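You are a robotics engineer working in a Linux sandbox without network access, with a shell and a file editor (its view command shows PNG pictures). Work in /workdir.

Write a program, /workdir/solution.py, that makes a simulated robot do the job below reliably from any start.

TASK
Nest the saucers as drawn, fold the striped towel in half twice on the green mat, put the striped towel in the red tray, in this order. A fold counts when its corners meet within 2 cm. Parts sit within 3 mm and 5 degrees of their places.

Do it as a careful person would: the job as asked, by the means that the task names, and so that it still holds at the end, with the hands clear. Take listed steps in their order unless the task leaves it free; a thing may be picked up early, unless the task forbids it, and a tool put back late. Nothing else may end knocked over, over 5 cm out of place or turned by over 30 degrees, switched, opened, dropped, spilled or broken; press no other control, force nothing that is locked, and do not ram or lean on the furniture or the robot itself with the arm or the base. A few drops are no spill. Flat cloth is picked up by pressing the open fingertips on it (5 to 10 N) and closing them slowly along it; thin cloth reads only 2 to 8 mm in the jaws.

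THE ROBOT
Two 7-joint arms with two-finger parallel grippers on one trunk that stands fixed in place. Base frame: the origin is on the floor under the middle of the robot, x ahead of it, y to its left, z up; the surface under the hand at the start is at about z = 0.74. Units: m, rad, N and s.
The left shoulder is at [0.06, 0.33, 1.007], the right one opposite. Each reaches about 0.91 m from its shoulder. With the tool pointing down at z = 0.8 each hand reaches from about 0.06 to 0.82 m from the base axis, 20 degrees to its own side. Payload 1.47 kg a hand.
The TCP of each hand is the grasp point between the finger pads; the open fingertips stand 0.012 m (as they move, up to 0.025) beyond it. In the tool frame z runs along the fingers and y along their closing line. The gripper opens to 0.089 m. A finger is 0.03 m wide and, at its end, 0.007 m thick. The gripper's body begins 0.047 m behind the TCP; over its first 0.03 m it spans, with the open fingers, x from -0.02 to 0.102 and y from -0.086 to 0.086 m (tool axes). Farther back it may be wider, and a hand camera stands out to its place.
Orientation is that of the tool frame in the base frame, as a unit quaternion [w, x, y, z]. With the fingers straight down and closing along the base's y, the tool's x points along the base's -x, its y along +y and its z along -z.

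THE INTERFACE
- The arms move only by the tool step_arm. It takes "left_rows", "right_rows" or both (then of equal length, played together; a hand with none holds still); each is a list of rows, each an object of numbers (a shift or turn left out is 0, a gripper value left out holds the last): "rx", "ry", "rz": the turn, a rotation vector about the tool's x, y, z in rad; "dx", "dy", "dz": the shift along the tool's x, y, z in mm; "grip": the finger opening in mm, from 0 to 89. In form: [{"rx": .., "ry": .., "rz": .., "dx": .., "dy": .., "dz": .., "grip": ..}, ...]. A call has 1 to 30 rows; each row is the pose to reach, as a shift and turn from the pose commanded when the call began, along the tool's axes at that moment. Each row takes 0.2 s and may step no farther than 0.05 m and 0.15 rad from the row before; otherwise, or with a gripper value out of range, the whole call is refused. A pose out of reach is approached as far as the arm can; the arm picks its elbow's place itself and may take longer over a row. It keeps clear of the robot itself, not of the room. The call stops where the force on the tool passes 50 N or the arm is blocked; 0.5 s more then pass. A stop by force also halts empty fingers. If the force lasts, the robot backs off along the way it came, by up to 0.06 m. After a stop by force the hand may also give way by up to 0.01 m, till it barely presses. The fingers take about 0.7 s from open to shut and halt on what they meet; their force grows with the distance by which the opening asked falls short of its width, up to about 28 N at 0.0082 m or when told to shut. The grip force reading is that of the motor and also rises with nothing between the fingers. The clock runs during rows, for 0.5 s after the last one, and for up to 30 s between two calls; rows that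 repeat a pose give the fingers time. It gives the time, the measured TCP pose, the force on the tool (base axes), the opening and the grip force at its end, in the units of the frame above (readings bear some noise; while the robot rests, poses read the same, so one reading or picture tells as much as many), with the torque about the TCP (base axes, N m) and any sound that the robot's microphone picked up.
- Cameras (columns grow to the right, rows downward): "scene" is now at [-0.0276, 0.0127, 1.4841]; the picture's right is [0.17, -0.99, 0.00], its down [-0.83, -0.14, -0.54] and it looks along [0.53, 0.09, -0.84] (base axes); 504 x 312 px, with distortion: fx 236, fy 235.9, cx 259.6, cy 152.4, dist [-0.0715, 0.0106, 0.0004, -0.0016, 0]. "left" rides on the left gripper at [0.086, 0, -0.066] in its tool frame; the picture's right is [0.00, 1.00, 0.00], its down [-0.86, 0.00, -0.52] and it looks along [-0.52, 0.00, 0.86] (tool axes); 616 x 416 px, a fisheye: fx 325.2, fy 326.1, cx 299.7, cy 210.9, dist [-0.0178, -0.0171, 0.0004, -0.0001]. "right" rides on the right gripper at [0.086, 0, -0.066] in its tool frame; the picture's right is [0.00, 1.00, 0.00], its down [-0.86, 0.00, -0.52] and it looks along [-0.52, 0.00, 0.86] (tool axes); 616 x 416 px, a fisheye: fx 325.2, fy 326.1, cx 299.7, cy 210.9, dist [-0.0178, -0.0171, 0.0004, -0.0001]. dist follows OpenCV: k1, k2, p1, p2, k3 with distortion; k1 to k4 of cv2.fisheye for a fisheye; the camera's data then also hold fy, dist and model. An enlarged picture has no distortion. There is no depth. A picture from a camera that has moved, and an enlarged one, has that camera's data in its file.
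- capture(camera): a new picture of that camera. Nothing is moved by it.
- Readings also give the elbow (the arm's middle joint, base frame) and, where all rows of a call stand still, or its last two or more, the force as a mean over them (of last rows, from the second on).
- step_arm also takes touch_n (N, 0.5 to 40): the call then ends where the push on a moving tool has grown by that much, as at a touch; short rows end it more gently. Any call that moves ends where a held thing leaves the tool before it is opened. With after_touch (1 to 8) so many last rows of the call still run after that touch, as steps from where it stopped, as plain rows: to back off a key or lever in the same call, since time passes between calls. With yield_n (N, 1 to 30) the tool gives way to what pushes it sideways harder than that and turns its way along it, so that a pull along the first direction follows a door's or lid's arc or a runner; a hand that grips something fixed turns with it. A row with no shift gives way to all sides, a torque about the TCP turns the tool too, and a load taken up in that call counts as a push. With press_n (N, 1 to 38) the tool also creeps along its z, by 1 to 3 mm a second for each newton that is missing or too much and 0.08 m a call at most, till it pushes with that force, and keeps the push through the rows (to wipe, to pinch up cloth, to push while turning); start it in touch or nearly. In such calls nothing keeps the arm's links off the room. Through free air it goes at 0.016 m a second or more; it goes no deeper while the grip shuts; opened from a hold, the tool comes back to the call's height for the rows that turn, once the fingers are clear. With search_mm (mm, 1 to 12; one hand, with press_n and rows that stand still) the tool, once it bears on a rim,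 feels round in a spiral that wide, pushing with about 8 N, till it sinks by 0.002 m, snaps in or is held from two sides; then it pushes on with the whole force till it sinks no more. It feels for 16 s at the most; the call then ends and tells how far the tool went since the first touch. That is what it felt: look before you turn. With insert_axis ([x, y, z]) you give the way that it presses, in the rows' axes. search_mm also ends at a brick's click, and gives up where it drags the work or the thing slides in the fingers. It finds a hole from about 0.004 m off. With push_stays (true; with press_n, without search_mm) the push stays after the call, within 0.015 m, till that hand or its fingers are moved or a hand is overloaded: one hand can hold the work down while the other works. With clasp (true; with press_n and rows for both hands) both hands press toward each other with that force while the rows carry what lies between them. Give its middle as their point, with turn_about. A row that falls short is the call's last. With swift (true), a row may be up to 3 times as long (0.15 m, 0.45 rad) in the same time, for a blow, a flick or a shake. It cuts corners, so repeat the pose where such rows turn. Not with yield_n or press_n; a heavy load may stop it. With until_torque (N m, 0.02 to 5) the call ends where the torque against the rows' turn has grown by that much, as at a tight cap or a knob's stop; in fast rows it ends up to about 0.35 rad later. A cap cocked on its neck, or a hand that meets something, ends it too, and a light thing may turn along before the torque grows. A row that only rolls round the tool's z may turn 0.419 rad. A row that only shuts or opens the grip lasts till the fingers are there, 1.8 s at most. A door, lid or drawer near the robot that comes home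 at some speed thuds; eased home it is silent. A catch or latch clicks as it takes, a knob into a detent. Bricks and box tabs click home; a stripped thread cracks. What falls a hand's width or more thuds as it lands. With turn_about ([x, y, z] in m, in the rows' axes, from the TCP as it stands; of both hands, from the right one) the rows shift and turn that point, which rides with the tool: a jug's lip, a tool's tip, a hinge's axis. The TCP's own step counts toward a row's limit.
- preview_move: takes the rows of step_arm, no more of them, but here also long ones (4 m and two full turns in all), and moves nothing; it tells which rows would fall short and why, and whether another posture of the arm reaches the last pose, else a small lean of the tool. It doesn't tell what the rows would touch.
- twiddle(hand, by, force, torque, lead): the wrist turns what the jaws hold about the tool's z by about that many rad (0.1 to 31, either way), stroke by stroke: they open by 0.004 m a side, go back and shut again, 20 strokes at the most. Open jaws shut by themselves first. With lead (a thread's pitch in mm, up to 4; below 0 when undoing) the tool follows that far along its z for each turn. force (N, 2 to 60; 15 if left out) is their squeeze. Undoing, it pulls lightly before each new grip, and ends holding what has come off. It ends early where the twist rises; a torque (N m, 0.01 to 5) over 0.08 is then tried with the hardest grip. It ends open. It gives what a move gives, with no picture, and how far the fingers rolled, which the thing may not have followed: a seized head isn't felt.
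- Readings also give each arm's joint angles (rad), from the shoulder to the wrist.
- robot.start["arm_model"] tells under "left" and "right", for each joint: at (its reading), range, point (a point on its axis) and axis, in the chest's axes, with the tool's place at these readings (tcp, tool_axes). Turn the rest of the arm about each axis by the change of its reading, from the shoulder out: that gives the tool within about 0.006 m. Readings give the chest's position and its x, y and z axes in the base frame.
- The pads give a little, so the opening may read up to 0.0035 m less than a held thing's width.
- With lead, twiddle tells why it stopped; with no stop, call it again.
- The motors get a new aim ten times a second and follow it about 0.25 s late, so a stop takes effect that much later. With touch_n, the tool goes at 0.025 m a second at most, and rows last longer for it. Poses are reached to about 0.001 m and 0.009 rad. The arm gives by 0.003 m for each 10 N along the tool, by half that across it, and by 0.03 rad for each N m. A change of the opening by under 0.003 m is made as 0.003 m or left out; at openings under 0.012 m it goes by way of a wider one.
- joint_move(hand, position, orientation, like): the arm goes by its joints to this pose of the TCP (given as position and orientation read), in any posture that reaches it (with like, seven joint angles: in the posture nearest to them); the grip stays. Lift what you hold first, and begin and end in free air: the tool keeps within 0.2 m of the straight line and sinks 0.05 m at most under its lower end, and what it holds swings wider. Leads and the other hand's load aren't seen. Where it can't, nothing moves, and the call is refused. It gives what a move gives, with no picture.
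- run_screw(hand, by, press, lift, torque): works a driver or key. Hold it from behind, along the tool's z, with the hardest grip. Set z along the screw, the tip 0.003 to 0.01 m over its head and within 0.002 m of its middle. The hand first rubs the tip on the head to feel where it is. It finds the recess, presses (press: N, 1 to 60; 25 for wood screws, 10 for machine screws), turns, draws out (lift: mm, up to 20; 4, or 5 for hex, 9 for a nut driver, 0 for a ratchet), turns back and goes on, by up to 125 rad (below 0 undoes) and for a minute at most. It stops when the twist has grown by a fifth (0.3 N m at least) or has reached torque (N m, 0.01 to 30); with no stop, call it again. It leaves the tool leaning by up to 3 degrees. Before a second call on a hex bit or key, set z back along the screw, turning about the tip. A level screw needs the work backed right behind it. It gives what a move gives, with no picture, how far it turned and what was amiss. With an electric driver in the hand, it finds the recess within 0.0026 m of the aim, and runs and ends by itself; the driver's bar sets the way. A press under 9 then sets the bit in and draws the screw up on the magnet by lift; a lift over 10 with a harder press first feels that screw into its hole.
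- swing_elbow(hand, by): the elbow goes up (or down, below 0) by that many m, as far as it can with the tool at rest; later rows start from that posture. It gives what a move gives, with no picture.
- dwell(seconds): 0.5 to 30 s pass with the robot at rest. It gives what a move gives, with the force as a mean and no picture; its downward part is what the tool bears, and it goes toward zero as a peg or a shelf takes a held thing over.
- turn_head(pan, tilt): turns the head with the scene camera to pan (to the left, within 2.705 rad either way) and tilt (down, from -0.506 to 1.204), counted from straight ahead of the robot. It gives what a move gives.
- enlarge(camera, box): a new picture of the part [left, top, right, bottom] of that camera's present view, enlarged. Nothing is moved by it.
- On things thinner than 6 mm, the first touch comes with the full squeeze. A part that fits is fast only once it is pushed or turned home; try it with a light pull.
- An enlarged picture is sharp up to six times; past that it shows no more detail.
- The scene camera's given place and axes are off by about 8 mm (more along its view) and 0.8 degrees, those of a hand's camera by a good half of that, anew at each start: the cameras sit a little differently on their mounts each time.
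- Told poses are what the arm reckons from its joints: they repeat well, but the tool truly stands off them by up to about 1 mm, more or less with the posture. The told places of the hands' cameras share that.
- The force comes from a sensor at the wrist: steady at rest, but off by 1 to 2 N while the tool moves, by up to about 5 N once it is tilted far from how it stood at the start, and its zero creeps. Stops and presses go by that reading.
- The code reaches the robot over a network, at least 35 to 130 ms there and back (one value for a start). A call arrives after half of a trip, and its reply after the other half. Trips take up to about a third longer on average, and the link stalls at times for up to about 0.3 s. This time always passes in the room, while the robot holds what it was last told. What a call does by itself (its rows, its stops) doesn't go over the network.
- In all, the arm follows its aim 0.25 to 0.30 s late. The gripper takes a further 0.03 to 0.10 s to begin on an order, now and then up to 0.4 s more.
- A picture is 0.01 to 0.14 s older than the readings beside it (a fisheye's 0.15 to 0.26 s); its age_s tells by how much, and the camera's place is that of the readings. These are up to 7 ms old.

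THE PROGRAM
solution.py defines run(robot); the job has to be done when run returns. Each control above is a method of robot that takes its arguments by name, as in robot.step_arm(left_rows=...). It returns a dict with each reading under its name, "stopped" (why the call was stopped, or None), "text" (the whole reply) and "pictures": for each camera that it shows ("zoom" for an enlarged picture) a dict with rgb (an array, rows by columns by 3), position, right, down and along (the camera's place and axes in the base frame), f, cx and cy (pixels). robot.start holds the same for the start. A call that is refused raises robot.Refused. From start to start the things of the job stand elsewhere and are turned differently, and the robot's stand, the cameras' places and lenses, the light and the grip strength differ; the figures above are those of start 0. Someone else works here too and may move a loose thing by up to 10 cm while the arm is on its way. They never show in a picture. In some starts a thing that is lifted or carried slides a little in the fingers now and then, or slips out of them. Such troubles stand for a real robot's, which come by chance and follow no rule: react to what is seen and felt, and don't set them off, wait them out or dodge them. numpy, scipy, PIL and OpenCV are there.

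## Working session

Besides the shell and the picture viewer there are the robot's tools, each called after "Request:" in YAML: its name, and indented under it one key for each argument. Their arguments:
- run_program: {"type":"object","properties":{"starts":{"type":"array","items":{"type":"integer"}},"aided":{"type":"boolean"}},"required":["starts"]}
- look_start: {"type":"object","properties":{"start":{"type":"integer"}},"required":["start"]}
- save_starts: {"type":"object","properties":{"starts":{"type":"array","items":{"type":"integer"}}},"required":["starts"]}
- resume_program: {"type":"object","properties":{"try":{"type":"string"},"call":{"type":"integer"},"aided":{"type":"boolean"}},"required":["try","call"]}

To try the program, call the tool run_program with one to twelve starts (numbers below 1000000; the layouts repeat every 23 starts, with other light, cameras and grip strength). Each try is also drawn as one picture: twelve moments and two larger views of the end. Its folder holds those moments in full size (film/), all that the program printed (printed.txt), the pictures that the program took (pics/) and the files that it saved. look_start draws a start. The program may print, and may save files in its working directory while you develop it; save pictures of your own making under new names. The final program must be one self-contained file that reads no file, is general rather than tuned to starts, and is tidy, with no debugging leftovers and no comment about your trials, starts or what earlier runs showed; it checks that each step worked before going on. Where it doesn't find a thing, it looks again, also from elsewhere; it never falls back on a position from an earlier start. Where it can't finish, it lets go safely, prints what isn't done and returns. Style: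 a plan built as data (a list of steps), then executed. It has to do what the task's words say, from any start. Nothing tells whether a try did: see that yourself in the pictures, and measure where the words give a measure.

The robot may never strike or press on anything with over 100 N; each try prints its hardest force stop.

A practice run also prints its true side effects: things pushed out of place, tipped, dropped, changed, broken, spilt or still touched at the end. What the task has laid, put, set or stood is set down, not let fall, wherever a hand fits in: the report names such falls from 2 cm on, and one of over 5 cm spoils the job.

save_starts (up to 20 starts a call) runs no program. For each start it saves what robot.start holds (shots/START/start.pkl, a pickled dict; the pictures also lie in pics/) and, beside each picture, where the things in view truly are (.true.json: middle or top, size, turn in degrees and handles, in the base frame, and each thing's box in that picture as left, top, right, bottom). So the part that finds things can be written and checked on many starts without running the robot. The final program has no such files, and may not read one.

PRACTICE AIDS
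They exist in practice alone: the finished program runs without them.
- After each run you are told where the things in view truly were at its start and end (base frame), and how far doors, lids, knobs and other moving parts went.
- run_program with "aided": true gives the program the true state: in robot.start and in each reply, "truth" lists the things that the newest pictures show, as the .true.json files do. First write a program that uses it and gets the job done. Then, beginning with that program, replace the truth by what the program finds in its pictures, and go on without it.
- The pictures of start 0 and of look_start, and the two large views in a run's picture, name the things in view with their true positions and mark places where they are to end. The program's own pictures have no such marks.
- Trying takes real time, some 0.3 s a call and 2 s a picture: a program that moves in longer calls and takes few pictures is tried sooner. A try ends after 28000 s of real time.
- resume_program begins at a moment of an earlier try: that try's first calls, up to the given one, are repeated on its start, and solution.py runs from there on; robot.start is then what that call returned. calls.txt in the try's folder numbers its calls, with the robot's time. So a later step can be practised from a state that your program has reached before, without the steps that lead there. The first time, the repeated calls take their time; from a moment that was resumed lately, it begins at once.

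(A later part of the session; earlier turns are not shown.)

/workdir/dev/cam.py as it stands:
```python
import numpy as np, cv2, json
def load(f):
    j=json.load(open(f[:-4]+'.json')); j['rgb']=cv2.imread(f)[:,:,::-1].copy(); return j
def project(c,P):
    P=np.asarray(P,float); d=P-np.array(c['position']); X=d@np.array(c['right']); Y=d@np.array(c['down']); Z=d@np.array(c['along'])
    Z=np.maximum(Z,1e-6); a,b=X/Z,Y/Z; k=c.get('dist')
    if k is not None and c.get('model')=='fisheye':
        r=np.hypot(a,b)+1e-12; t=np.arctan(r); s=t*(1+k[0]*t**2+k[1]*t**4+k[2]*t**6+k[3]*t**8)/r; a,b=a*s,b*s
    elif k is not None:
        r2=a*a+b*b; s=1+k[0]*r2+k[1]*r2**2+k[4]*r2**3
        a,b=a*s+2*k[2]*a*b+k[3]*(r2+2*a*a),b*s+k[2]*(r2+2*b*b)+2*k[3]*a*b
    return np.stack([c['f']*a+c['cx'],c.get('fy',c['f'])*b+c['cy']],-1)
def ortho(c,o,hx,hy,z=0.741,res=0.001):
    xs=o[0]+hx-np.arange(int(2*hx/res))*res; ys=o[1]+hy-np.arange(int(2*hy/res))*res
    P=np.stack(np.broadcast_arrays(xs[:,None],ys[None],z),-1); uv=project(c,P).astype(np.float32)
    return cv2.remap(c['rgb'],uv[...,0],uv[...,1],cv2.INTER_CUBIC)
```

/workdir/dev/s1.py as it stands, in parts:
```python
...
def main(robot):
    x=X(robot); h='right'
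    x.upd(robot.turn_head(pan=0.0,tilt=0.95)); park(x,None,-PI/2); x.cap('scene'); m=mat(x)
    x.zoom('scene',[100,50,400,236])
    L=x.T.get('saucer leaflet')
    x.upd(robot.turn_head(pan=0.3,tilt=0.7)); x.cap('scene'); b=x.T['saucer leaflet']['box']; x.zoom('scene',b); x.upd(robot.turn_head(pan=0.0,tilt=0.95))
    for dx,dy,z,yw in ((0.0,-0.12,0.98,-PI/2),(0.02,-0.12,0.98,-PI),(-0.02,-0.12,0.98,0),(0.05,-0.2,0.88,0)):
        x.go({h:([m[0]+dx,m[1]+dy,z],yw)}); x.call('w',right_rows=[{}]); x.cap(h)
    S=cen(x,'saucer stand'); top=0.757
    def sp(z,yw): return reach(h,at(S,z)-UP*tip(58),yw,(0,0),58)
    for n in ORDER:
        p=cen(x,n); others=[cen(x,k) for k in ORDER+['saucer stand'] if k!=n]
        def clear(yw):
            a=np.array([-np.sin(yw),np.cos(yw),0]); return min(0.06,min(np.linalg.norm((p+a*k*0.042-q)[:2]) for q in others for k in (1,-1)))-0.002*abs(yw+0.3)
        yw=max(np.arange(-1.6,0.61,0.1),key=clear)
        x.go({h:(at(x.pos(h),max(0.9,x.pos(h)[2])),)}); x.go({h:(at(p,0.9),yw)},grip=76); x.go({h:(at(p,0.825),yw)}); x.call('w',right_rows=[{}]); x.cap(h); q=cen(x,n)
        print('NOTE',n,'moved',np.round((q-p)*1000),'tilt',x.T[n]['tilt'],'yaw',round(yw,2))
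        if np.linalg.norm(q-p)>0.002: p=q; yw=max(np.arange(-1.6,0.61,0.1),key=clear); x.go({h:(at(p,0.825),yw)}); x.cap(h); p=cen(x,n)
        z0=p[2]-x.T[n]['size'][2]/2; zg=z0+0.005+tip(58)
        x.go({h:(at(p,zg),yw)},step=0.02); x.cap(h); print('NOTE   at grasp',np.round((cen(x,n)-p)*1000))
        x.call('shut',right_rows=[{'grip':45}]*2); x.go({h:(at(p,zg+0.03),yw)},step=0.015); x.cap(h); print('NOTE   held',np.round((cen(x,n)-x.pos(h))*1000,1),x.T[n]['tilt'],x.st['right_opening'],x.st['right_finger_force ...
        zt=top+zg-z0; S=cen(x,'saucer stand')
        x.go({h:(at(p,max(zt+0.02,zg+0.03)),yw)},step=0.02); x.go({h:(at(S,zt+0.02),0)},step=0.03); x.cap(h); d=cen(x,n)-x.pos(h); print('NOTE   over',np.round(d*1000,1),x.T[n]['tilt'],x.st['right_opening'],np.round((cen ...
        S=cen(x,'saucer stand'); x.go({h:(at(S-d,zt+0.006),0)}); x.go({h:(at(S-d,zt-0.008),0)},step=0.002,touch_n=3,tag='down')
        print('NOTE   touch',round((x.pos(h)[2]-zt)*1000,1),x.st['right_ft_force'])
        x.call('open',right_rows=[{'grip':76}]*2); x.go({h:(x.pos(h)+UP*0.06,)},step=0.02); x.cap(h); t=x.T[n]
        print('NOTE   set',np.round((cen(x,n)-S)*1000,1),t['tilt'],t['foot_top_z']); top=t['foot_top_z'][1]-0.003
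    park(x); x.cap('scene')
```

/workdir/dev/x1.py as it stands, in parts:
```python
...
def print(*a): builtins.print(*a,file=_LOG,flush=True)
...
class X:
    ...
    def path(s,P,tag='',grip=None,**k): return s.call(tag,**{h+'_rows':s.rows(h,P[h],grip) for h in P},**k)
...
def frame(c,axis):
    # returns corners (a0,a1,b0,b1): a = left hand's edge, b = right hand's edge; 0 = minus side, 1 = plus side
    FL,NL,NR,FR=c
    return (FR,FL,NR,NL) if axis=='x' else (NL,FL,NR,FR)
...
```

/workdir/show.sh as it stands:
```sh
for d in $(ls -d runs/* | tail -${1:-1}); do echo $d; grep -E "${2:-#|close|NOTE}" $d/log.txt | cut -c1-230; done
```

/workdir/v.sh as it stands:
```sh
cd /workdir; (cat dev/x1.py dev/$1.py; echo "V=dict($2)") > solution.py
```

```bash
cd /workdir; sh show.sh 6 "#|NOTE" | cut -c1-150 | awk '/^NOTE   /{sub(/^NOTE  /,""); printf "%s |",$0; next}{printf "\n%s |",$0}' | tr -s ' '
```

```text
runs/084_start0 |
NOTE CRASH all last): | File "solution.py", line 194, in run | try: main(robot) | ~~~~^^^^^^^ | File "solution.py", line 212, in main |
runs/084_start1 |
NOTE CRASH all last): | File "solution.py", line 194, in run | try: main(robot) | ~~~~^^^^^^^ | File "solution.py", line 212, in main |
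runs/084_start18 |
NOTE CRASH all last): | File "solution.py", line 194, in run | try: main(robot) | ~~~~^^^^^^^ | File "solution.py", line 212, in main |
runs/084_start2 |
NOTE CRASH all last): | File "solution.py", line 194, in run | try: main(robot) | ~~~~^^^^^^^ | File "solution.py", line 212, in main |
runs/084_start3 |
NOTE CRASH all last): | File "solution.py", line 194, in run | try: main(robot) | ~~~~^^^^^^^ | File "solution.py", line 212, in main |
runs/084_start4 |
NOTE CRASH all last): | File "solution.py", line 194, in run | try: main(robot) | ~~~~^^^^^^^ | File "solution.py", line 212, in main |
```

```bash
cd /workdir; grep CRASH runs/084_start0/log.txt | cut -c150-; sed -i "s/x.cap('scene'); b=x.T\['saucer leaflet'\]\['box'\]; x.zoom('scene',b);/x.zoom('scene',[170,30,350,150]);/" dev/s1.py; sed -i 's/traceback.format_exc()\[-400:\].replace(.\\n.,. | .)/[l.strip() for l in traceback.format_exc().splitlines() if "solution.py" in l][-2:],traceback.format_exc().splitlines()[-1]/' dev/x1.py; grep -n CRASH dev/x1.py; sh v.sh s1 "T=[0]"; cat > sl.sh <<'E'
sh show.sh $1 "#|NOTE" | cut -c1-250 | awk '/^NOTE   /{sub(/^NOTE  /,""); printf "%s |",$0; next}{printf "\n%s |",$0}' | tr -s ' ' | sed 's/ mixing saucer//; s/NOTE //'
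E
```

```text
n |     x.upd(robot.turn_head(pan=0.3,tilt=0.7)); x.cap('scene'); b=x.T['saucer leaflet']['box']; x.zoom('scene',b); x.upd(robot.turn_head(pan=0.0,tilt=0.95)) |                                                                 ~~~^^^^^^^^^^^^^^^^^^ | KeyError: 'saucer leaflet' | 
196:        import traceback; print('NOTE CRASH',[l.strip() for l in traceback.format_exc().splitlines() if "solution.py" in l][-2:],traceback.format_exc().splitlines()[-1])
```

Request:
run_program:
  starts: [0]
  aided: true

```text
start 0: the program ran to its end; ended at 140 s after 130 calls; force stops 0; side effects: none; picture: runs/085_start0/film.png
truly, at the start (base frame, m): blue mixing saucer middle [0.33, -0.353, 0.755], turned -90.0 degrees; green mixing saucer middle [0.511, -0.228, 0.755], turned 159.0 degrees; yellow mixing saucer middle [0.411, -0.187, 0.752], turned 33.0 degrees; orange mixing saucer middle [0.51, -0.415, 0.753], turned 113.0 degrees; red mixing saucer middle [0.425, -0.304, 0.755], turned 93.0 degrees; saucer lid middle [0.313, -0.211, 0.76], turned 103.0 degrees; striped towel middle [0.398, 0.346, 0.742], its own corners [[0.582, 0.52, 0.745], [0.302, 0.575, 0.715], [0.216, 0.176, 0.722], [0.503, 0.114, 0.744]], 100% lying open; green mat top [0.475, 0.05, 0.74], turned -90.0 degrees; linen tray top [0.675, 0.425, 0.744], turned -90.0 degrees; red tray middle [0.675, 0.425, 0.752], turned -90.0 degrees; saucer board middle [0.475, -0.305, 0.743], turned -90.0 degrees; saucer stand middle [0.605, -0.257, 0.753], turned -90.0 degrees
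truly, at the end (base frame, m): blue mixing saucer middle [0.605, -0.256, 0.764], turned -73.0 degrees; green mixing saucer middle [0.604, -0.257, 0.778], turned 172.0 degrees; yellow mixing saucer middle [0.604, -0.257, 0.791], turned 54.0 degrees; orange mixing saucer middle [0.605, -0.257, 0.805], turned 130.0 degrees; red mixing saucer middle [0.606, -0.257, 0.818], turned 110.0 degrees; saucer lid middle [0.605, -0.257, 0.835], turned 119.0 degrees; striped towel middle [0.398, 0.346, 0.742], its own corners [[0.582, 0.52, 0.745], [0.302, 0.575, 0.715], [0.216, 0.176, 0.722], [0.503, 0.114, 0.744]], 100% lying open; green mat top [0.475, 0.05, 0.74], turned -90.0 degrees; linen tray top [0.675, 0.425, 0.744], turned -90.0 degrees; saucer board middle [0.475, -0.305, 0.743], turned -90.0 degrees; red tray middle [0.675, 0.425, 0.752], turned -90.0 degrees; saucer stand middle [0.605, -0.257, 0.753], turned -90.0 degrees
```

```bash
cd /workdir; sh sl.sh 1; ls runs/085_start0/pics | grep png | tr '\n' ' '
```

```text
runs/085_start0 |
blue moved [0. 0. 0.] tilt 0 yaw -0.3 | at grasp [0. 0. 0.] | held [ 0.8 -0.3 -17.8] 1 0.058 27.9 | over [ 0.2 -0.5 -17.9] 1 0.058 [0. 0. 0.] |
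 # down stopped in row 6 (right hand): the force on the tool changed by as much as was asked; the commanded pose now lies on the row's line, as far along as the tool got | touch -0.9 [0.3, -0.1, 0.3] | set [ 0. 1. 11.] 0 [0.755, 0.773] |
green moved [0. 0. 0.] tilt 0 yaw -0.3 | at grasp [0. 0. 0.] | held [ 0.7 -0.1 -17.2] 0 0.0576 28.2 | over [ 0.8 -0.1 -16.7] 0 0.0576 [0. 0. 0.] |
 # down stopped in row 6 (right hand): the force on the tool changed by as much as was asked; the commanded pose now lies on the row's line, as far along as the tool got | touch -1.2 [0.2, 0.0, 0.6] | set [-1. 0. 25.] 0 [0.769, 0.787] |
yellow moved [0. 0. 0.] tilt 9 yaw -0.3 | at grasp [0. 0. 0.] | held [ 0.3 -0.3 -16.5] 7 0.0588 27.5 | over [ -1.1 0.2 -12.6] 4 0.058 [0. 0. 0.] |
 # down stopped in row 8 (right hand): the force on the tool changed by as much as was asked; the commanded pose now lies on the row's line, as far along as the tool got | touch -2.8 [-0.1, -0.5, 0.8] | set [-1. 1. 38.] 0 [0.782, 0.8] |
orange moved [0. 0. 0.] tilt 11 yaw -0.3 | at grasp [0. 0. 0.] | held [ 0. 0.6 -17.3] 10 0.0592 28.0 | over [ -0.7 0.9 -17.7] 10 0.0592 [0. 0. 0.] |
 # down stopped in row 5 (right hand): the force on the tool changed by as much as was asked; the commanded pose now lies on the row's line, as far along as the tool got | touch 3.7 [0.3, -0.2, 1.1] | set [ 0. -1. 52.] 0 [0.796, 0.814] |
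red moved [0. 0. 0.] tilt 0 yaw -0.3 | at grasp [0. 0. 0.] | held [ -0.6 0.5 -17.3] 1 0.058 28.0 | over [ -1.8 -0.4 -18.1] 0 0.058 [0. 0. 0.] |
 # down stopped in row 6 (right hand): the force on the tool changed by as much as was asked; the commanded pose now lies on the row's line, as far along as the tool got | touch -1.6 [-0.4, -0.6, 1.1] | set [ 1. 0. 65.] 0 [0.809, 0.827] |
saucer lid moved [0. 0. 0.] tilt 0 yaw -0.3 | at grasp [0. 0. 0.] | held [ 0.1 -0.2 -11.7] 1 0.0576 28.0 | over [ 0.1 0.2 -10.9] 1 0.0576 [0. 0. 0.] |
 # down stopped in row 7 (right hand): the force on the tool changed by as much as was asked; the commanded pose now lies on the row's line, as far along as the tool got | touch -2.2 [-0.1, -0.2, 1.1] | set [ 0. 0. 82.] 0 [0.821, 0.85] |000_left.png 000_right.png 000_scene.png 003_scene.png 004_zoom.png 006_zoom.png 011_right.png 015_right.png 020_right.png 023_right.png 029_right.png 032_right.png 035_right.png 039_right.png 045_right.png 050_right.png 053_right.png 056_right.png 060_right.png 066_right.png 072_right.png 074_right.png 077_right.png 081_right.png 087_right.png 093_right.png 095_right.png 099_right.png 102_right.png 108_right.png 114_right.png 116_right.png 120_right.png 124_right.png 129_right.png 135_right.png 137_right.png 141_right.png 144_right.png 150_right.png 152_scene.png 
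```

```bash
cd /workdir; cat > mont.py <<'E'
import sys,cv2,numpy as np
w=int(sys.argv[1]); cols=int(sys.argv[2]); ims=[]
for f in sys.argv[3:]:
    i=cv2.imread(f); h=int(w*416/616); s=min(w/i.shape[1],h/i.shape[0]); i=cv2.resize(i,None,fx=s,fy=s,interpolation=cv2.INTER_AREA); o=np.zeros((h,w,3),np.uint8); o[:i.shape[0],:i.shape[1]]=i[:h,:w]; ims.append(o)
ims+=[ims[0]*0]*(-len(ims)%cols)
cv2.imwrite('v_a.png',np.vstack([np.hstack(ims[i:i+cols]) for i in range(0,len(ims),cols)]))
E
cd runs/085_start0/pics; python3 ../../../mont.py 440 3 006_zoom.png 011_right.png 020_right.png 029_right.png 035_right.png 039_right.png 072_right.png 102_right.png 108_right.png 135_right.png 144_right.png 150_right.png; mv v_a.png /workdir/
```

```text
(no output)
```

View /workdir/v_a.png

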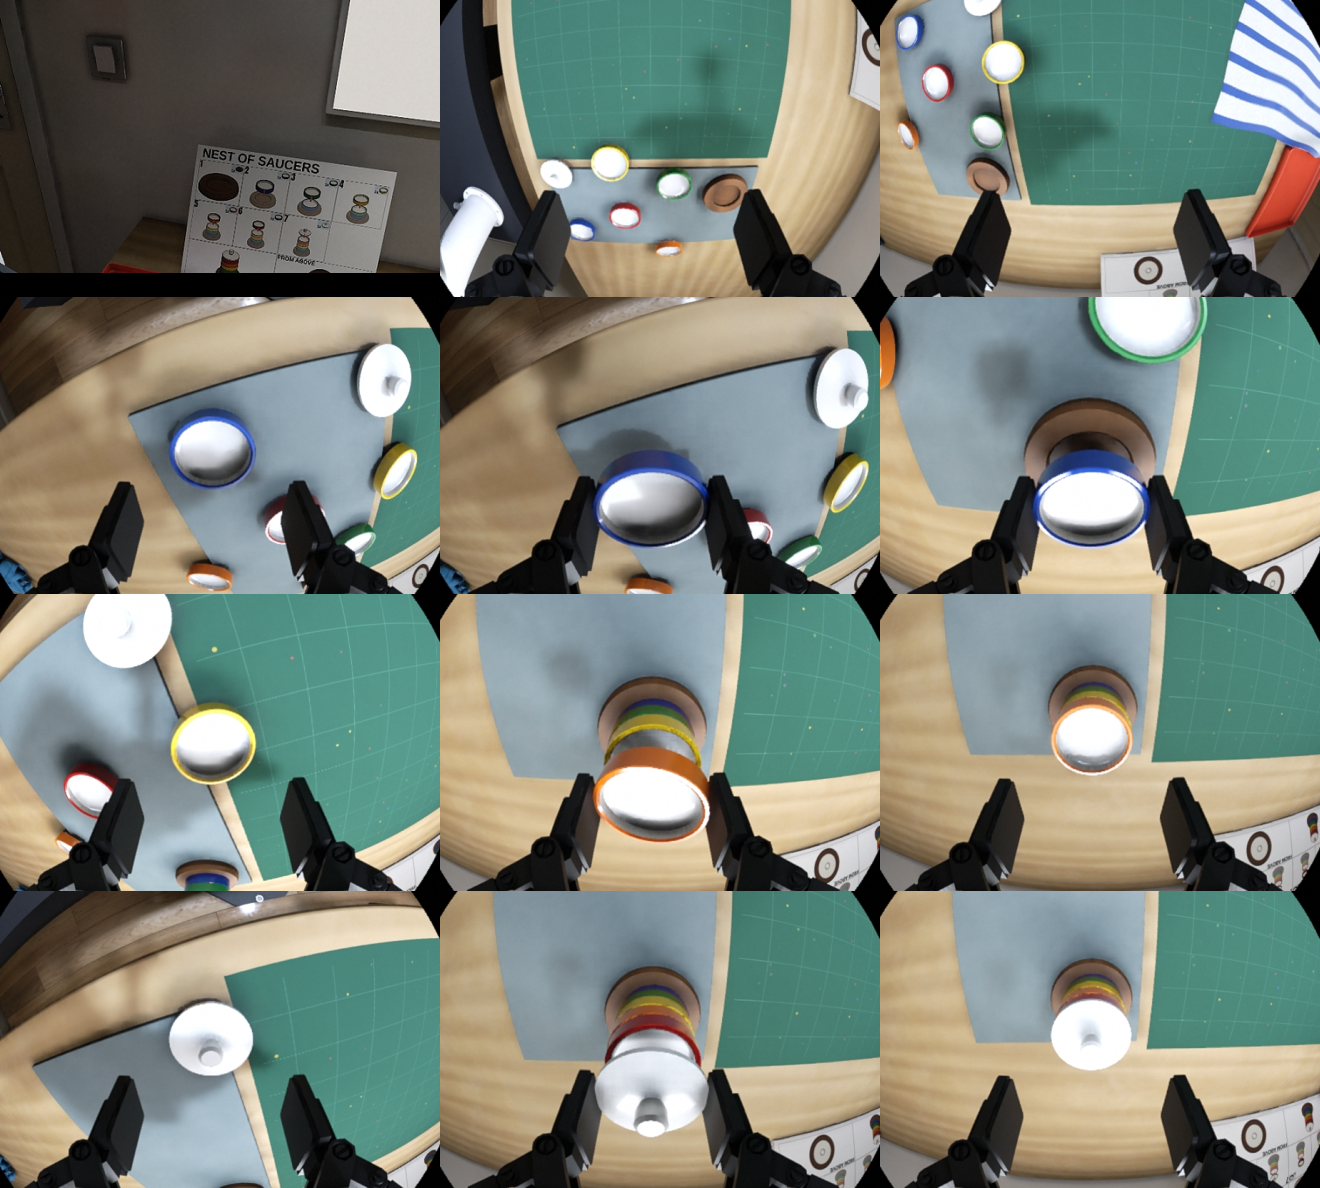

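```bash
cd /workdir; python3 - <<'E'
import pickle,numpy as np
np.set_printoptions(precision=2,suppress=True,linewidth=200)
for i in range(23):
    s=pickle.load(open(f'shots/{i}/start.pkl','rb'))
    print(i,np.array(s['left_position']),np.array(s['left_joint angles']),np.array(s['right_position']),np.array(s['right_joint angles']),s['head pan, tilt'],np.array(s['chest position']))
print([k for k in s]); print(s['arm_model']['left']); print([j['range'] for j in s['arm_model']['right']['joints']] if 'joints' in s['arm_model']['right'] else '')
E
```

```text
0 [0.44 0.3  1.01] [ 1.28 -0.63 -0.97  2.21 -0.52  1.35 -2.6 ] [ 0.38 -0.1   1.06] [ 0.88 -0.29 -0.21  2.06 -0.06  1.37 -2.45] [0.168, 0.998] [0.   0.   1.01]
1 [0.45 0.3  1.  ] [ 1.3  -0.61 -0.99  2.21 -0.51  1.33 -2.6 ] [ 0.43 -0.16  1.04] [ 1.45 -0.39 -0.87  2.06 -0.3   1.35 -2.45] [0.152, 1.049] [-0.    0.    1.01]
2 [0.47 0.36 1.  ] [-1.1  -0.38  0.92  2.17  0.32  1.23  2.81] [ 0.45 -0.11  0.99] [ 0.52 -0.08 -0.    2.08  0.    1.15 -2.62] [0.192, 0.995] [0.   0.   1.01]
3 [0.49 0.34 1.06] [ 1.23 -0.42 -1.04  1.96 -0.37  1.42 -2.85] [ 0.44 -0.14  1.01] [ 1.06 -0.19 -0.54  2.09 -0.1   1.21 -2.59] [0.192, 1.002] [-0.   -0.    1.01]
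4 [0.46 0.07 1.02] [ 0.51 -0.01  0.07  1.89  0.    1.26 -2.56] [ 0.44 -0.25  1.09] [ 1.63 -0.73 -0.97  1.96 -0.59  1.64 -2.39] [-0.206, 1.077] [-0.    0.    1.01]
5 [0.43 0.18 1.01] [ 0.68 -0.28 -0.26  2.2  -0.07  1.21 -2.69] [ 0.39 -0.25  1.09] [ 1.32 -0.72 -0.72  2.11 -0.45  1.61 -2.43] [0.038, 1.04] [-0.    0.    1.01]
6 [0.45 0.22 1.06] [ 1.18 -0.35 -0.76  2.02 -0.24  1.4  -2.64] [ 0.43 -0.17  1.01] [ 1.44 -0.42 -0.89  2.16 -0.34  1.27 -2.44] [0.099, 1.045] [-0.   -0.    1.01]
7 [0.36 0.16 1.09] [ 1.03 -0.51 -0.38  2.12 -0.18  1.51 -2.44] [ 0.44 -0.14  1.01] [ 1.46 -0.3  -0.89  2.09 -0.24  1.25 -2.48] [0.188, 0.997] [0.   0.   1.01]
8 [0.44 0.16 0.99] [ 0.69 -0.21 -0.23  2.17 -0.05  1.17 -2.66] [ 0.42 -0.2   1.03] [ 1.41 -0.53 -0.85  2.17 -0.4   1.36 -2.42] [0.058, 0.967] [ 0.   -0.    1.01]
9 [0.38 0.07 1.07] [ 0.7  -0.23 -0.02  1.97 -0.01  1.4  -2.47] [ 0.42 -0.28  1.04] [ 1.49 -0.86 -0.93  2.17 -0.65  1.58 -2.37] [-0.091, 1.016] [-0.    0.    1.01]
10 [0.5  0.35 1.04] [ 1.24  1.13 -2.04  1.88  0.99  1.83  2.32] [ 0.45 -0.1   1.03] [ 0.53 -0.09  0.    1.95  0.    1.28 -2.61] [0.072, 1.018] [-0.    0.    1.01]
11 [0.44 0.31 1.01] [ 1.06 -0.53 -0.84  2.24 -0.4   1.3  -2.73] [ 0.46 -0.04  0.99] [ 0.4   0.06  0.23  1.91 -0.01  1.18 -2.51] [0.26, 1.028] [-0.   -0.    1.01]
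12 [0.45 0.12 0.99] [ 0.56 -0.1  -0.05  2.08 -0.01  1.16 -2.63] [ 0.4  -0.24  1.07] [ 1.34 -0.68 -0.76  2.14 -0.45  1.54 -2.43] [-0.143, 0.993] [ 0.   -0.    1.01]
13 [0.5  0.03 1.08] [ 0.25  0.2   0.41  1.5  -0.08  1.46 -2.48] [ 0.48 -0.31  1.03] [ 1.2  -0.38 -0.99  2.04 -0.33  1.33 -2.81] [-0.108, 1.042] [-0.   -0.    1.01]
14 [0.45 0.08 1.05] [ 0.5  -0.05  0.05  1.86  0.    1.33 -2.59] [ 0.57 -0.35  1.03] [ 1.89 -0.7  -1.5   1.69 -0.7   1.52 -2.69] [-0.091, 1.07] [-0.   -0.    1.01]
15 [0.4  0.24 1.06] [ 0.63 -0.46 -0.29  2.2  -0.13  1.38 -2.75] [ 0.44 -0.14  1.05] [ 1.45 -0.3  -0.87  1.99 -0.23  1.35 -2.48] [0.124, 1.052] [-0.   -0.    1.01]
16 [0.39 0.03 1.07] [ 0.57 -0.12  0.15  1.88  0.02  1.38 -2.43] [ 0.37 -0.27  1.09] [ 1.28 -0.81 -0.69  2.14 -0.48  1.66 -2.43] [-0.141, 1.028] [0.   0.   1.01]
17 [0.37 0.14 1.09] [ 1.07 -0.45 -0.4   2.09 -0.17  1.46 -2.42] [ 0.42 -0.19  1.01] [ 1.42 -0.49 -0.88  2.2  -0.39  1.29 -2.43] [0.031, 1.058] [0.   0.   1.01]
18 [0.45 0.28 1.03] [ 1.22 -0.52 -0.89  2.13 -0.4   1.38 -2.66] [ 0.45 -0.1   1.02] [ 0.46 -0.08  0.07  1.97  0.01  1.24 -2.62] [0.192, 0.902] [-0.   -0.    1.01]
19 [0.38 0.26 1.07] [ 1.31 -0.77 -0.74  2.2  -0.49  1.57 -2.41] [ 0.38 -0.09  1.09] [ 0.79 -0.26 -0.12  1.97 -0.03  1.43 -2.47] [0.199, 0.967] [-0.    0.    1.01]
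20 [0.5  0.29 0.98] [-1.54  0.55  1.85  2.07 -0.56  1.28 -2.61] [ 0.54 -0.1   0.99] [-0.13  0.24  0.65  1.73 -0.15  1.23 -2.58] [0.216, 0.922] [-0.   -0.    1.01]
21 [0.44 0.13 1.01] [ 0.71 -0.15 -0.21  2.06 -0.03  1.22 -2.63] [ 0.4  -0.24  1.07] [ 1.33 -0.69 -0.75  2.14 -0.45  1.55 -2.43] [-0.045, 0.935] [-0.    0.    1.01]
22 [0.38 0.1  1.08] [ 0.76 -0.29 -0.11  2.02 -0.03  1.41 -2.48] [ 0.47 -0.36  1.04] [-1.06 -0.35  0.85  2.05  0.27  1.33  2.83] [-0.124, 0.976] [-0.    0.    1.01]
['stopped', 'text', 'time', 'left_position', 'left_orientation', 'left_ft_force', 'left_torque', 'left_opening', 'left_finger_force', 'left_joint angles', 'left_elbow', 'right_position', 'right_orientation', 'right_ft_force', 'right_torque', 'right_opening', 'right_finger_force', 'right_joint angles', 'right_elbow', 'chest position', 'chest axes', 'head pan, tilt', 'pictures', 'arm_model']
{'at': [0.7566, -0.29077, -0.11065, 2.02441, -0.03229, 1.40604, -2.48587], 'range': [[-3.05433, 3.05433], [-2.02458, 2.05949], [-3.05433, 3.05433], [-0.05236, 3.15905], [-3.05433, 3.05433], [-1.65806, 3.10669], [-3.05433, 3.05433]], 'point': [[0.06, 0.33, 0.0], [0.06, 0.33, 0.0], [-0.0011, 0.3877, 0.2807], [0.0392, 0.3576, 0.2957], [0.3186, 0.1457, 0.316], [0.3186, 0.1457, 0.316], [0.3788, 0.0994, 0.219]], 'axis': [[0.0, 0.0, -1.0], [0.6865, 0.7272, 0.0], [0.2085, -0.1968, -0.958], [0.6054, 0.7953, -0.0316], [-0.7818, 0.6017, 0.1637], [0.6099, 0.7925, 0.0002], [-0.0003, 0.0001, 1.0]], 'slides': [False, False, False, False, False, False, False], 'tcp': [0.3789, 0.0994, 0.0692], 'tool_axes': [[-1.0, 0.0002, -0.0003], [0.0002, 1.0, -0.0001], [0.0003, -0.0001, -1.0]]}
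```

```bash
cd /workdir; python3 - <<'E'
import sys; sys.path.insert(0,'dev')
from cam import *
def crop(n,P,r=0.05):
    c=load(f'runs/085_start0/pics/{n}_right.png'); u=project(c,P); d=np.linalg.norm(np.array(P)-c['position']); h=r/d*c['f']; s=150/h
    return cv2.warpAffine(c['rgb'],np.array([[s,0,150-s*u[0]],[0,s,150-s*u[1]]]),(300,300),flags=cv2.INTER_CUBIC)
ims=[crop('029',[0.33,-0.353,0.76]),crop('050',[0.511,-0.228,0.76]),crop('072',[0.411,-0.187,0.757]),crop('135',[0.313,-0.211,0.76]),crop('023',[0.605,-0.257,0.76],0.06),crop('045',[0.605,-0.257,0.77],0.06),crop('129',[0.605,-0.257,0.82]),crop('141',[0.313,-0.211,0.79])]
cv2.imwrite('v_a.png',np.vstack([np.hstack(ims[:4]),np.hstack(ims[4:])])[...,::-1])
E
```

```text
(no output)
```

View /workdir/v_a.png

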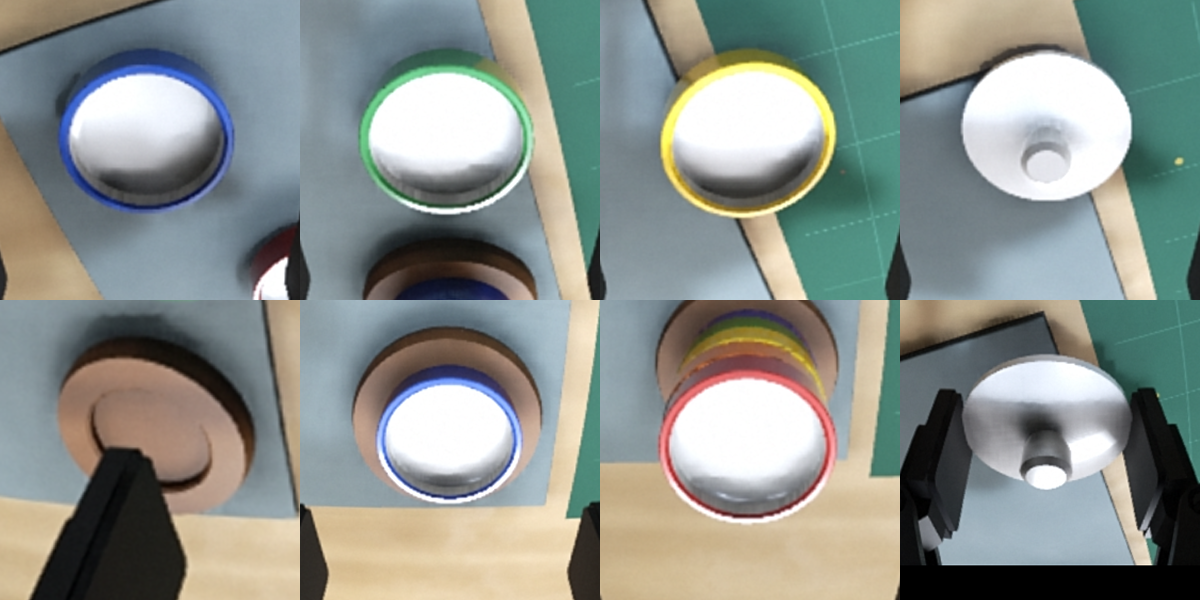

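```bash
mkdir -p /workdir/src; cd /workdir; cat > src/a_head.py <<'E'
"""Nest the saucers, fold the striped towel twice on the green mat, and put it in the red tray.

Lengths are in metres and angles in radians; finger gaps are in millimetres, as the robot takes them.
"""
from collections import namedtuple

import cv2
import numpy as np
from scipy.optimize import least_squares
from scipy.spatial.transform import Rotation

PI = np.pi
X, Y, Z = np.eye(3)
HANDS = ("left", "right")

TABLE = 0.740
BOARD = TABLE + 0.006
MAT_SIZE = np.array([0.40, 0.48])
TRAY_SIZE = np.array([0.21, 0.27])
TRAY_RIM = TABLE + 0.025
TOWEL_DEPTH, TOWEL_WIDTH = 0.30, 0.42


class Trouble(Exception):
    """A step did not go as it should."""


def level(vector):
    """The horizontal unit vector along a vector."""
    flat = np.array([vector[0], vector[1], 0.0])
    return flat / np.linalg.norm(flat)


def leftward(vector):
    return np.cross(Z, vector)


def heading(vector):
    return np.arctan2(vector[1], vector[0])


def along(angle):
    return np.array([np.cos(angle), np.sin(angle), 0.0])


def at(point, height):
    return np.array([point[0], point[1], height])


def apart(a, b):
    """The horizontal distance between two points."""
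    return float(np.hypot(a[0] - b[0], a[1] - b[1]))


def unit(vectors):
    return vectors / np.linalg.norm(vectors, axis=-1, keepdims=True)


E
cat > src/b_arms.py <<'E'
# ---------------------------------------------------------------------------------------------- arms

FINGER = 0.024
WRIST_TO_TIPS = 0.271
COMFORTABLE_REACH = 0.695
SHOULDERS = {"left": np.array([0.06, 0.33, 1.007]), "right": np.array([0.06, -0.33, 1.007])}
SIDE = {"left": 1, "right": -1}
PARKED_JOINTS = [-0.46, -0.3, 0.0, 2.2, 0.0, 1.2, -0.46]


def finger_length(gap):
    """How far the fingertips stand beyond the TCP at this gap."""
    return float(np.interp(gap, [0, 6, 15, 30, 45, 60, 75, 89],
                           [0.0242, 0.0249, 0.0253, 0.0249, 0.0235, 0.0211, 0.0172, 0.0122]))


def tool_axes(yaw, lean):
    """The axes of a tool that points down, is turned by yaw, and whose fingers lean along the vector lean."""
    tilt = Rotation.from_rotvec([lean[1], -lean[0], 0.0])
    return (tilt * Rotation.from_euler("z", yaw)).as_matrix() @ np.diag([-1.0, 1.0, -1.0])


def lean_of(direction):
    """The lean that points the fingers along this direction."""
    sideways = np.hypot(direction[0], direction[1])
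    return direction[:2] / max(sideways, 1e-9) * np.arctan2(sideways, -direction[2])


def facing(hand, camera_side):
    """The yaw, within the wrist's range, that puts the hand's camera on this side of the fingers."""
    yaw = heading(camera_side) - PI
    return yaw + 2 * PI * np.round((2.6 * SIDE[hand] - yaw) / (2 * PI))


def pose(point, yaw, lean=(0.0, 0.0), gap=None):
    """A hand's pose: the point between its fingertips, its yaw and its lean. Wide jaws are shorter: give their gap."""
    shortfall = 0.0 if gap is None else FINGER - finger_length(gap)
    return np.r_[point + tool_axes(yaw, lean)[:, 2] * shortfall, yaw, lean[0], lean[1]]


def shifted(hand_pose, shift):
    return np.r_[hand_pose[:3] + shift, hand_pose[3:]]


def within_reach(hand, hand_pose, outward=X):
    """The pose, with the fingers leaning outward as much as the arm needs to get there."""
    for extra in np.arange(0.0, 0.8, 0.01):
        lean = hand_pose[4:] + outward[:2] * extra
        wrist = hand_pose[:3] - tool_axes(hand_pose[3], lean)[:, 2] * WRIST_TO_TIPS
        if np.linalg.norm(wrist - SHOULDERS[hand]) < COMFORTABLE_REACH:
            break
    return np.r_[hand_pose[:4], lean]


def row(start, goal):
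    """The row of step_arm that leads from one pose to another."""
    first, last = tool_axes(start[3], start[4:]), tool_axes(goal[3], goal[4:])
    shift = first.T @ (goal[:3] - last[:, 2] * FINGER - start[:3] + first[:, 2] * FINGER)
    turn = Rotation.from_matrix(first.T @ last).as_rotvec()
    return dict(zip(("dx", "dy", "dz", "rx", "ry", "rz"), map(float, np.r_[shift * 1000, turn])))


class Arms:
    """Both arms, moved by poses in the base frame."""

    def __init__(self, robot):
        self.robot = robot
        self.readings = robot.start

    def pose(self, hand):
        w, x, y, z = self.readings[hand + "_orientation"]
        axes = Rotation.from_quat([x, y, z, w]).as_matrix()
        lean = lean_of(axes[:, 2])
        upright = np.diag([-1.0, 1.0, -1.0]) @ tool_axes(0.0, lean).T @ axes
        point = np.array(self.readings[hand + "_position"]) + axes[:, 2] * FINGER
        return np.r_[point, facing(hand, upright[:, 0]), lean]

    def axes(self, hand):
        now = self.pose(hand)
        return tool_axes(now[3], now[4:])

    def gap(self, hand):
        return self.readings[hand + "_opening"] * 1000

    def step(self, rows, **options):
        """One call of step_arm. Returns why it stopped early, or None."""
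        self.readings = self.robot.step_arm(**{hand + "_rows": rows[hand] for hand in rows}, **options)
        return self.readings["stopped"]

    def follow(self, paths, stride=0.04, grip=None, outward=X, **options):
        """Lead the hands together through lists of poses, a stride a row. Returns why they stopped early, or None."""
        hands = list(paths)
        keys = np.array([[self.pose(hand)] + list(paths[hand]) for hand in hands]).swapaxes(0, 1)
        track = []
        for a, b in zip(keys[:-1], keys[1:]):
            change = np.array([within_reach(hand, b[i], outward) - within_reach(hand, a[i], outward)
                               for i, hand in enumerate(hands)])
            turn = np.abs(change[:, 3]) + 2 * np.linalg.norm(change[:, 4:], axis=1)
            count = int(max(np.linalg.norm(change[:, :3], axis=1).max() / stride, turn.max() / 0.13)) + 1
            track += list(np.linspace(a, b, count + 1)[1:])
        while track:
            count = min(len(track), 30)
            while np.abs(track[count - 1][:, 3] - track[0][:, 3]).max() > 2.6:
                count -= 1
            part, track = track[:count], track[count:]
            rows = {hand: [row(self.pose(hand), within_reach(hand, goal[i], outward)) for goal in part]
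                    for i, hand in enumerate(hands)}
            if grip is not None:
                rows = {hand: [dict(entry, grip=float(grip)) for entry in rows[hand]] for hand in hands}
            stopped = self.step(rows, **options)
            if stopped:
                return stopped
            for i, hand in enumerate(hands):
                if np.linalg.norm(self.pose(hand)[:3] - part[-1][i, :3]) > 0.012 and "press_n" not in options:
                    raise Trouble(f"the {hand} hand does not get to {np.round(part[-1][i, :3], 2)}")
        return None

    def move(self, goals, stride=0.04, **options):
        return self.follow({hand: [goal] for hand, goal in goals.items()}, stride, **options)

    def grip(self, hands, gap):
        self.step({hand: [{"grip": float(gap)}] * 2 for hand in hands})

    def press(self, hands, force):
        self.step({hand: [{}] * 5 for hand in hands}, press_n=force)

    def rise(self, hands, height, stride=0.025):
        """Go straight up to a height, whatever drops from the fingers on the way."""
        for _ in range(3):
            low = [hand for hand in hands if self.pose(hand)[2] < height - 0.005]
            if not low or not self.move({hand: np.r_[at(self.pose(hand), height), self.pose(hand)[3:]]
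                                         for hand in low}, stride):
                return

    def draw_back(self, hands, distance):
        """Draw the fingers back along their own length."""
        self.move({hand: shifted(self.pose(hand), -self.axes(hand)[:, 2] * distance) for hand in hands}, 0.02)

    def parked(self, hand, camera_side=X):
        return pose(np.array([0.40, 0.50 * SIDE[hand], 0.98]), facing(hand, camera_side))

    def park(self, **camera_sides):
        """Take the hands out of the scene camera's view, and turn those named to face as asked."""
        self.rise(HANDS, TABLE + 0.13)
        clear = {hand: shifted(self.pose(hand), Y * SIDE[hand] * 0.14 + Z * 0.04) for hand in HANDS
                 if self.pose(hand)[1] * SIDE[hand] < 0.25}
        if clear:
            self.move(clear)
        goals = {hand: self.parked(hand, camera_sides.get(hand, -along(self.pose(hand)[3]))) for hand in HANDS}
        goals = {hand: goal for hand, goal in goals.items() if np.abs(goal - self.pose(hand)).max() > 0.02}
        if goals:
            self.move(goals)

    def take_posture(self):
        """Park both arms with the elbows up and the wrists in the middle of their range."""
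        for hand in HANDS:
            goal = self.parked(hand)
            x, y, z, w = Rotation.from_matrix(tool_axes(goal[3], goal[4:])).as_quat()
            self.readings = self.robot.joint_move(hand=hand, position=list(goal[:3] + Z * FINGER),
                                                  orientation=[w, x, y, z], like=PARKED_JOINTS)


E
cat > src/c_view.py <<'E'
# ---------------------------------------------------------------------------------------------- cameras

class View:
    """A picture with its camera's geometry, corrected by the error of the camera's mount."""

    def __init__(self, camera, picture, body, mount=np.zeros(6)):
        self.camera, self.picture, self.body = camera, picture, body
        self.rgb = np.asarray(picture["rgb"], np.float32)
        self.told_axes = np.array([picture["right"], picture["down"], picture["along"]]).T
        self.remount(mount)

    def remount(self, mount):
        """mount: the camera's shift and turn, in the axes of its body."""
        self.position = np.array(self.picture["position"]) + self.body @ mount[:3]
        self.axes = Rotation.from_rotvec(self.body @ mount[3:]).as_matrix() @ self.told_axes
        return self

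    def project(self, points):
        local = (np.asarray(points, float) - self.position) @ self.axes
        depth = np.maximum(local[..., 2], 1e-6)
        a, b = local[..., 0] / depth, local[..., 1] / depth
        k = self.picture.get("dist")
        if k is not None and self.picture.get("model") == "fisheye":
            radius = np.hypot(a, b) + 1e-12
            t = np.arctan(radius)
            scale = t * (1 + k[0] * t ** 2 + k[1] * t ** 4 + k[2] * t ** 6 + k[3] * t ** 8) / radius
            a, b = a * scale, b * scale
        elif k is not None:
            r2 = np.minimum(a * a + b * b, 2.5)
            scale = 1 + k[0] * r2 + k[1] * r2 ** 2 + k[4] * r2 ** 3
            a, b = (a * scale + 2 * k[2] * a * b + k[3] * (r2 + 2 * a * a),
                    b * scale + k[2] * (r2 + 2 * b * b) + 2 * k[3] * a * b)
        focal = self.picture["f"]
        return np.stack([focal * a + self.picture["cx"], self.picture.get("fy", focal) * b + self.picture["cy"]], -1)

    def colours(self, points):
        """The colours at a two-dimensional array of points; black outside the picture."""
        pixels = np.clip(self.project(points), -10, 5000).astype(np.float32)
        return cv2.remap(self.rgb, pixels[..., 0], pixels[..., 1], cv2.INTER_LINEAR)


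class Eyes:
    """The cameras, with what has been learnt about their mounts."""

    def __init__(self, robot):
        self.robot = robot
        self.mounts = {camera: np.zeros(6) for camera in ("scene",) + HANDS}
        self.head = None

    def look(self, camera):
        picture = self.robot.capture(camera=camera)["pictures"][camera]
        body = np.array([picture["right"], picture["down"], picture["along"]]).T
        view = View(camera, picture, body, self.mounts[camera])
        if camera == "scene":
            self.head = view
        return view

    def aim_head(self, point):
        self.robot.turn_head(pan=float(np.clip(heading(point), -1.0, 1.0)),
                             tilt=float(np.clip(np.arctan2(0.74, np.hypot(point[0], point[1]) + 0.03), 0.5, 1.15)))
        return self.look("scene")

    def enlarge(self, centre, half_x, half_y):
        """The scene camera's enlarged picture of a rectangle of the table."""
        corners = [centre + X * i * half_x + Y * j * half_y for i in (-1, 1) for j in (-1, 1)]
        pixels = self.head.remount(self.mounts["scene"]).project(corners)
        size = np.array(self.head.rgb.shape[1::-1])
        box = np.r_[np.clip(pixels.min(0), 0, size - 40), np.clip(pixels.max(0), 40, size)]
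        picture = self.robot.enlarge(camera="scene", box=[int(side) for side in box])["pictures"]["zoom"]
        return View("scene", picture, self.head.body, self.mounts["scene"])


E
python3 - <<'E'
import json
for f in ('003_scene','004_zoom'): print(json.load(open(f'/workdir/runs/085_start0/pics/{f}.json')))
E
```

```text
{'position': [-0.0232, -0.0001, 1.4878], 'right': [-0.0012, -1.0, 0.0], 'down': [-0.8134, 0.001, -0.5817], 'along': [0.5817, -0.0007, -0.8134], 'f': 236.0, 'cx': 259.6, 'cy': 152.4, 'fy': 235.9, 'dist': [-0.0715, 0.0106, 0.0004, -0.0016, 0], 'model': 'radial', 'age_s': 0.038}
{'position': [-0.0232, -0.0001, 1.4878], 'right': [-0.0012, -1.0, 0.0], 'down': [-0.8134, 0.001, -0.5817], 'along': [0.5817, -0.0007, -0.8134], 'f': 379.8, 'cx': 267.9, 'cy': 172.6, 'age_s': 0.035}
```

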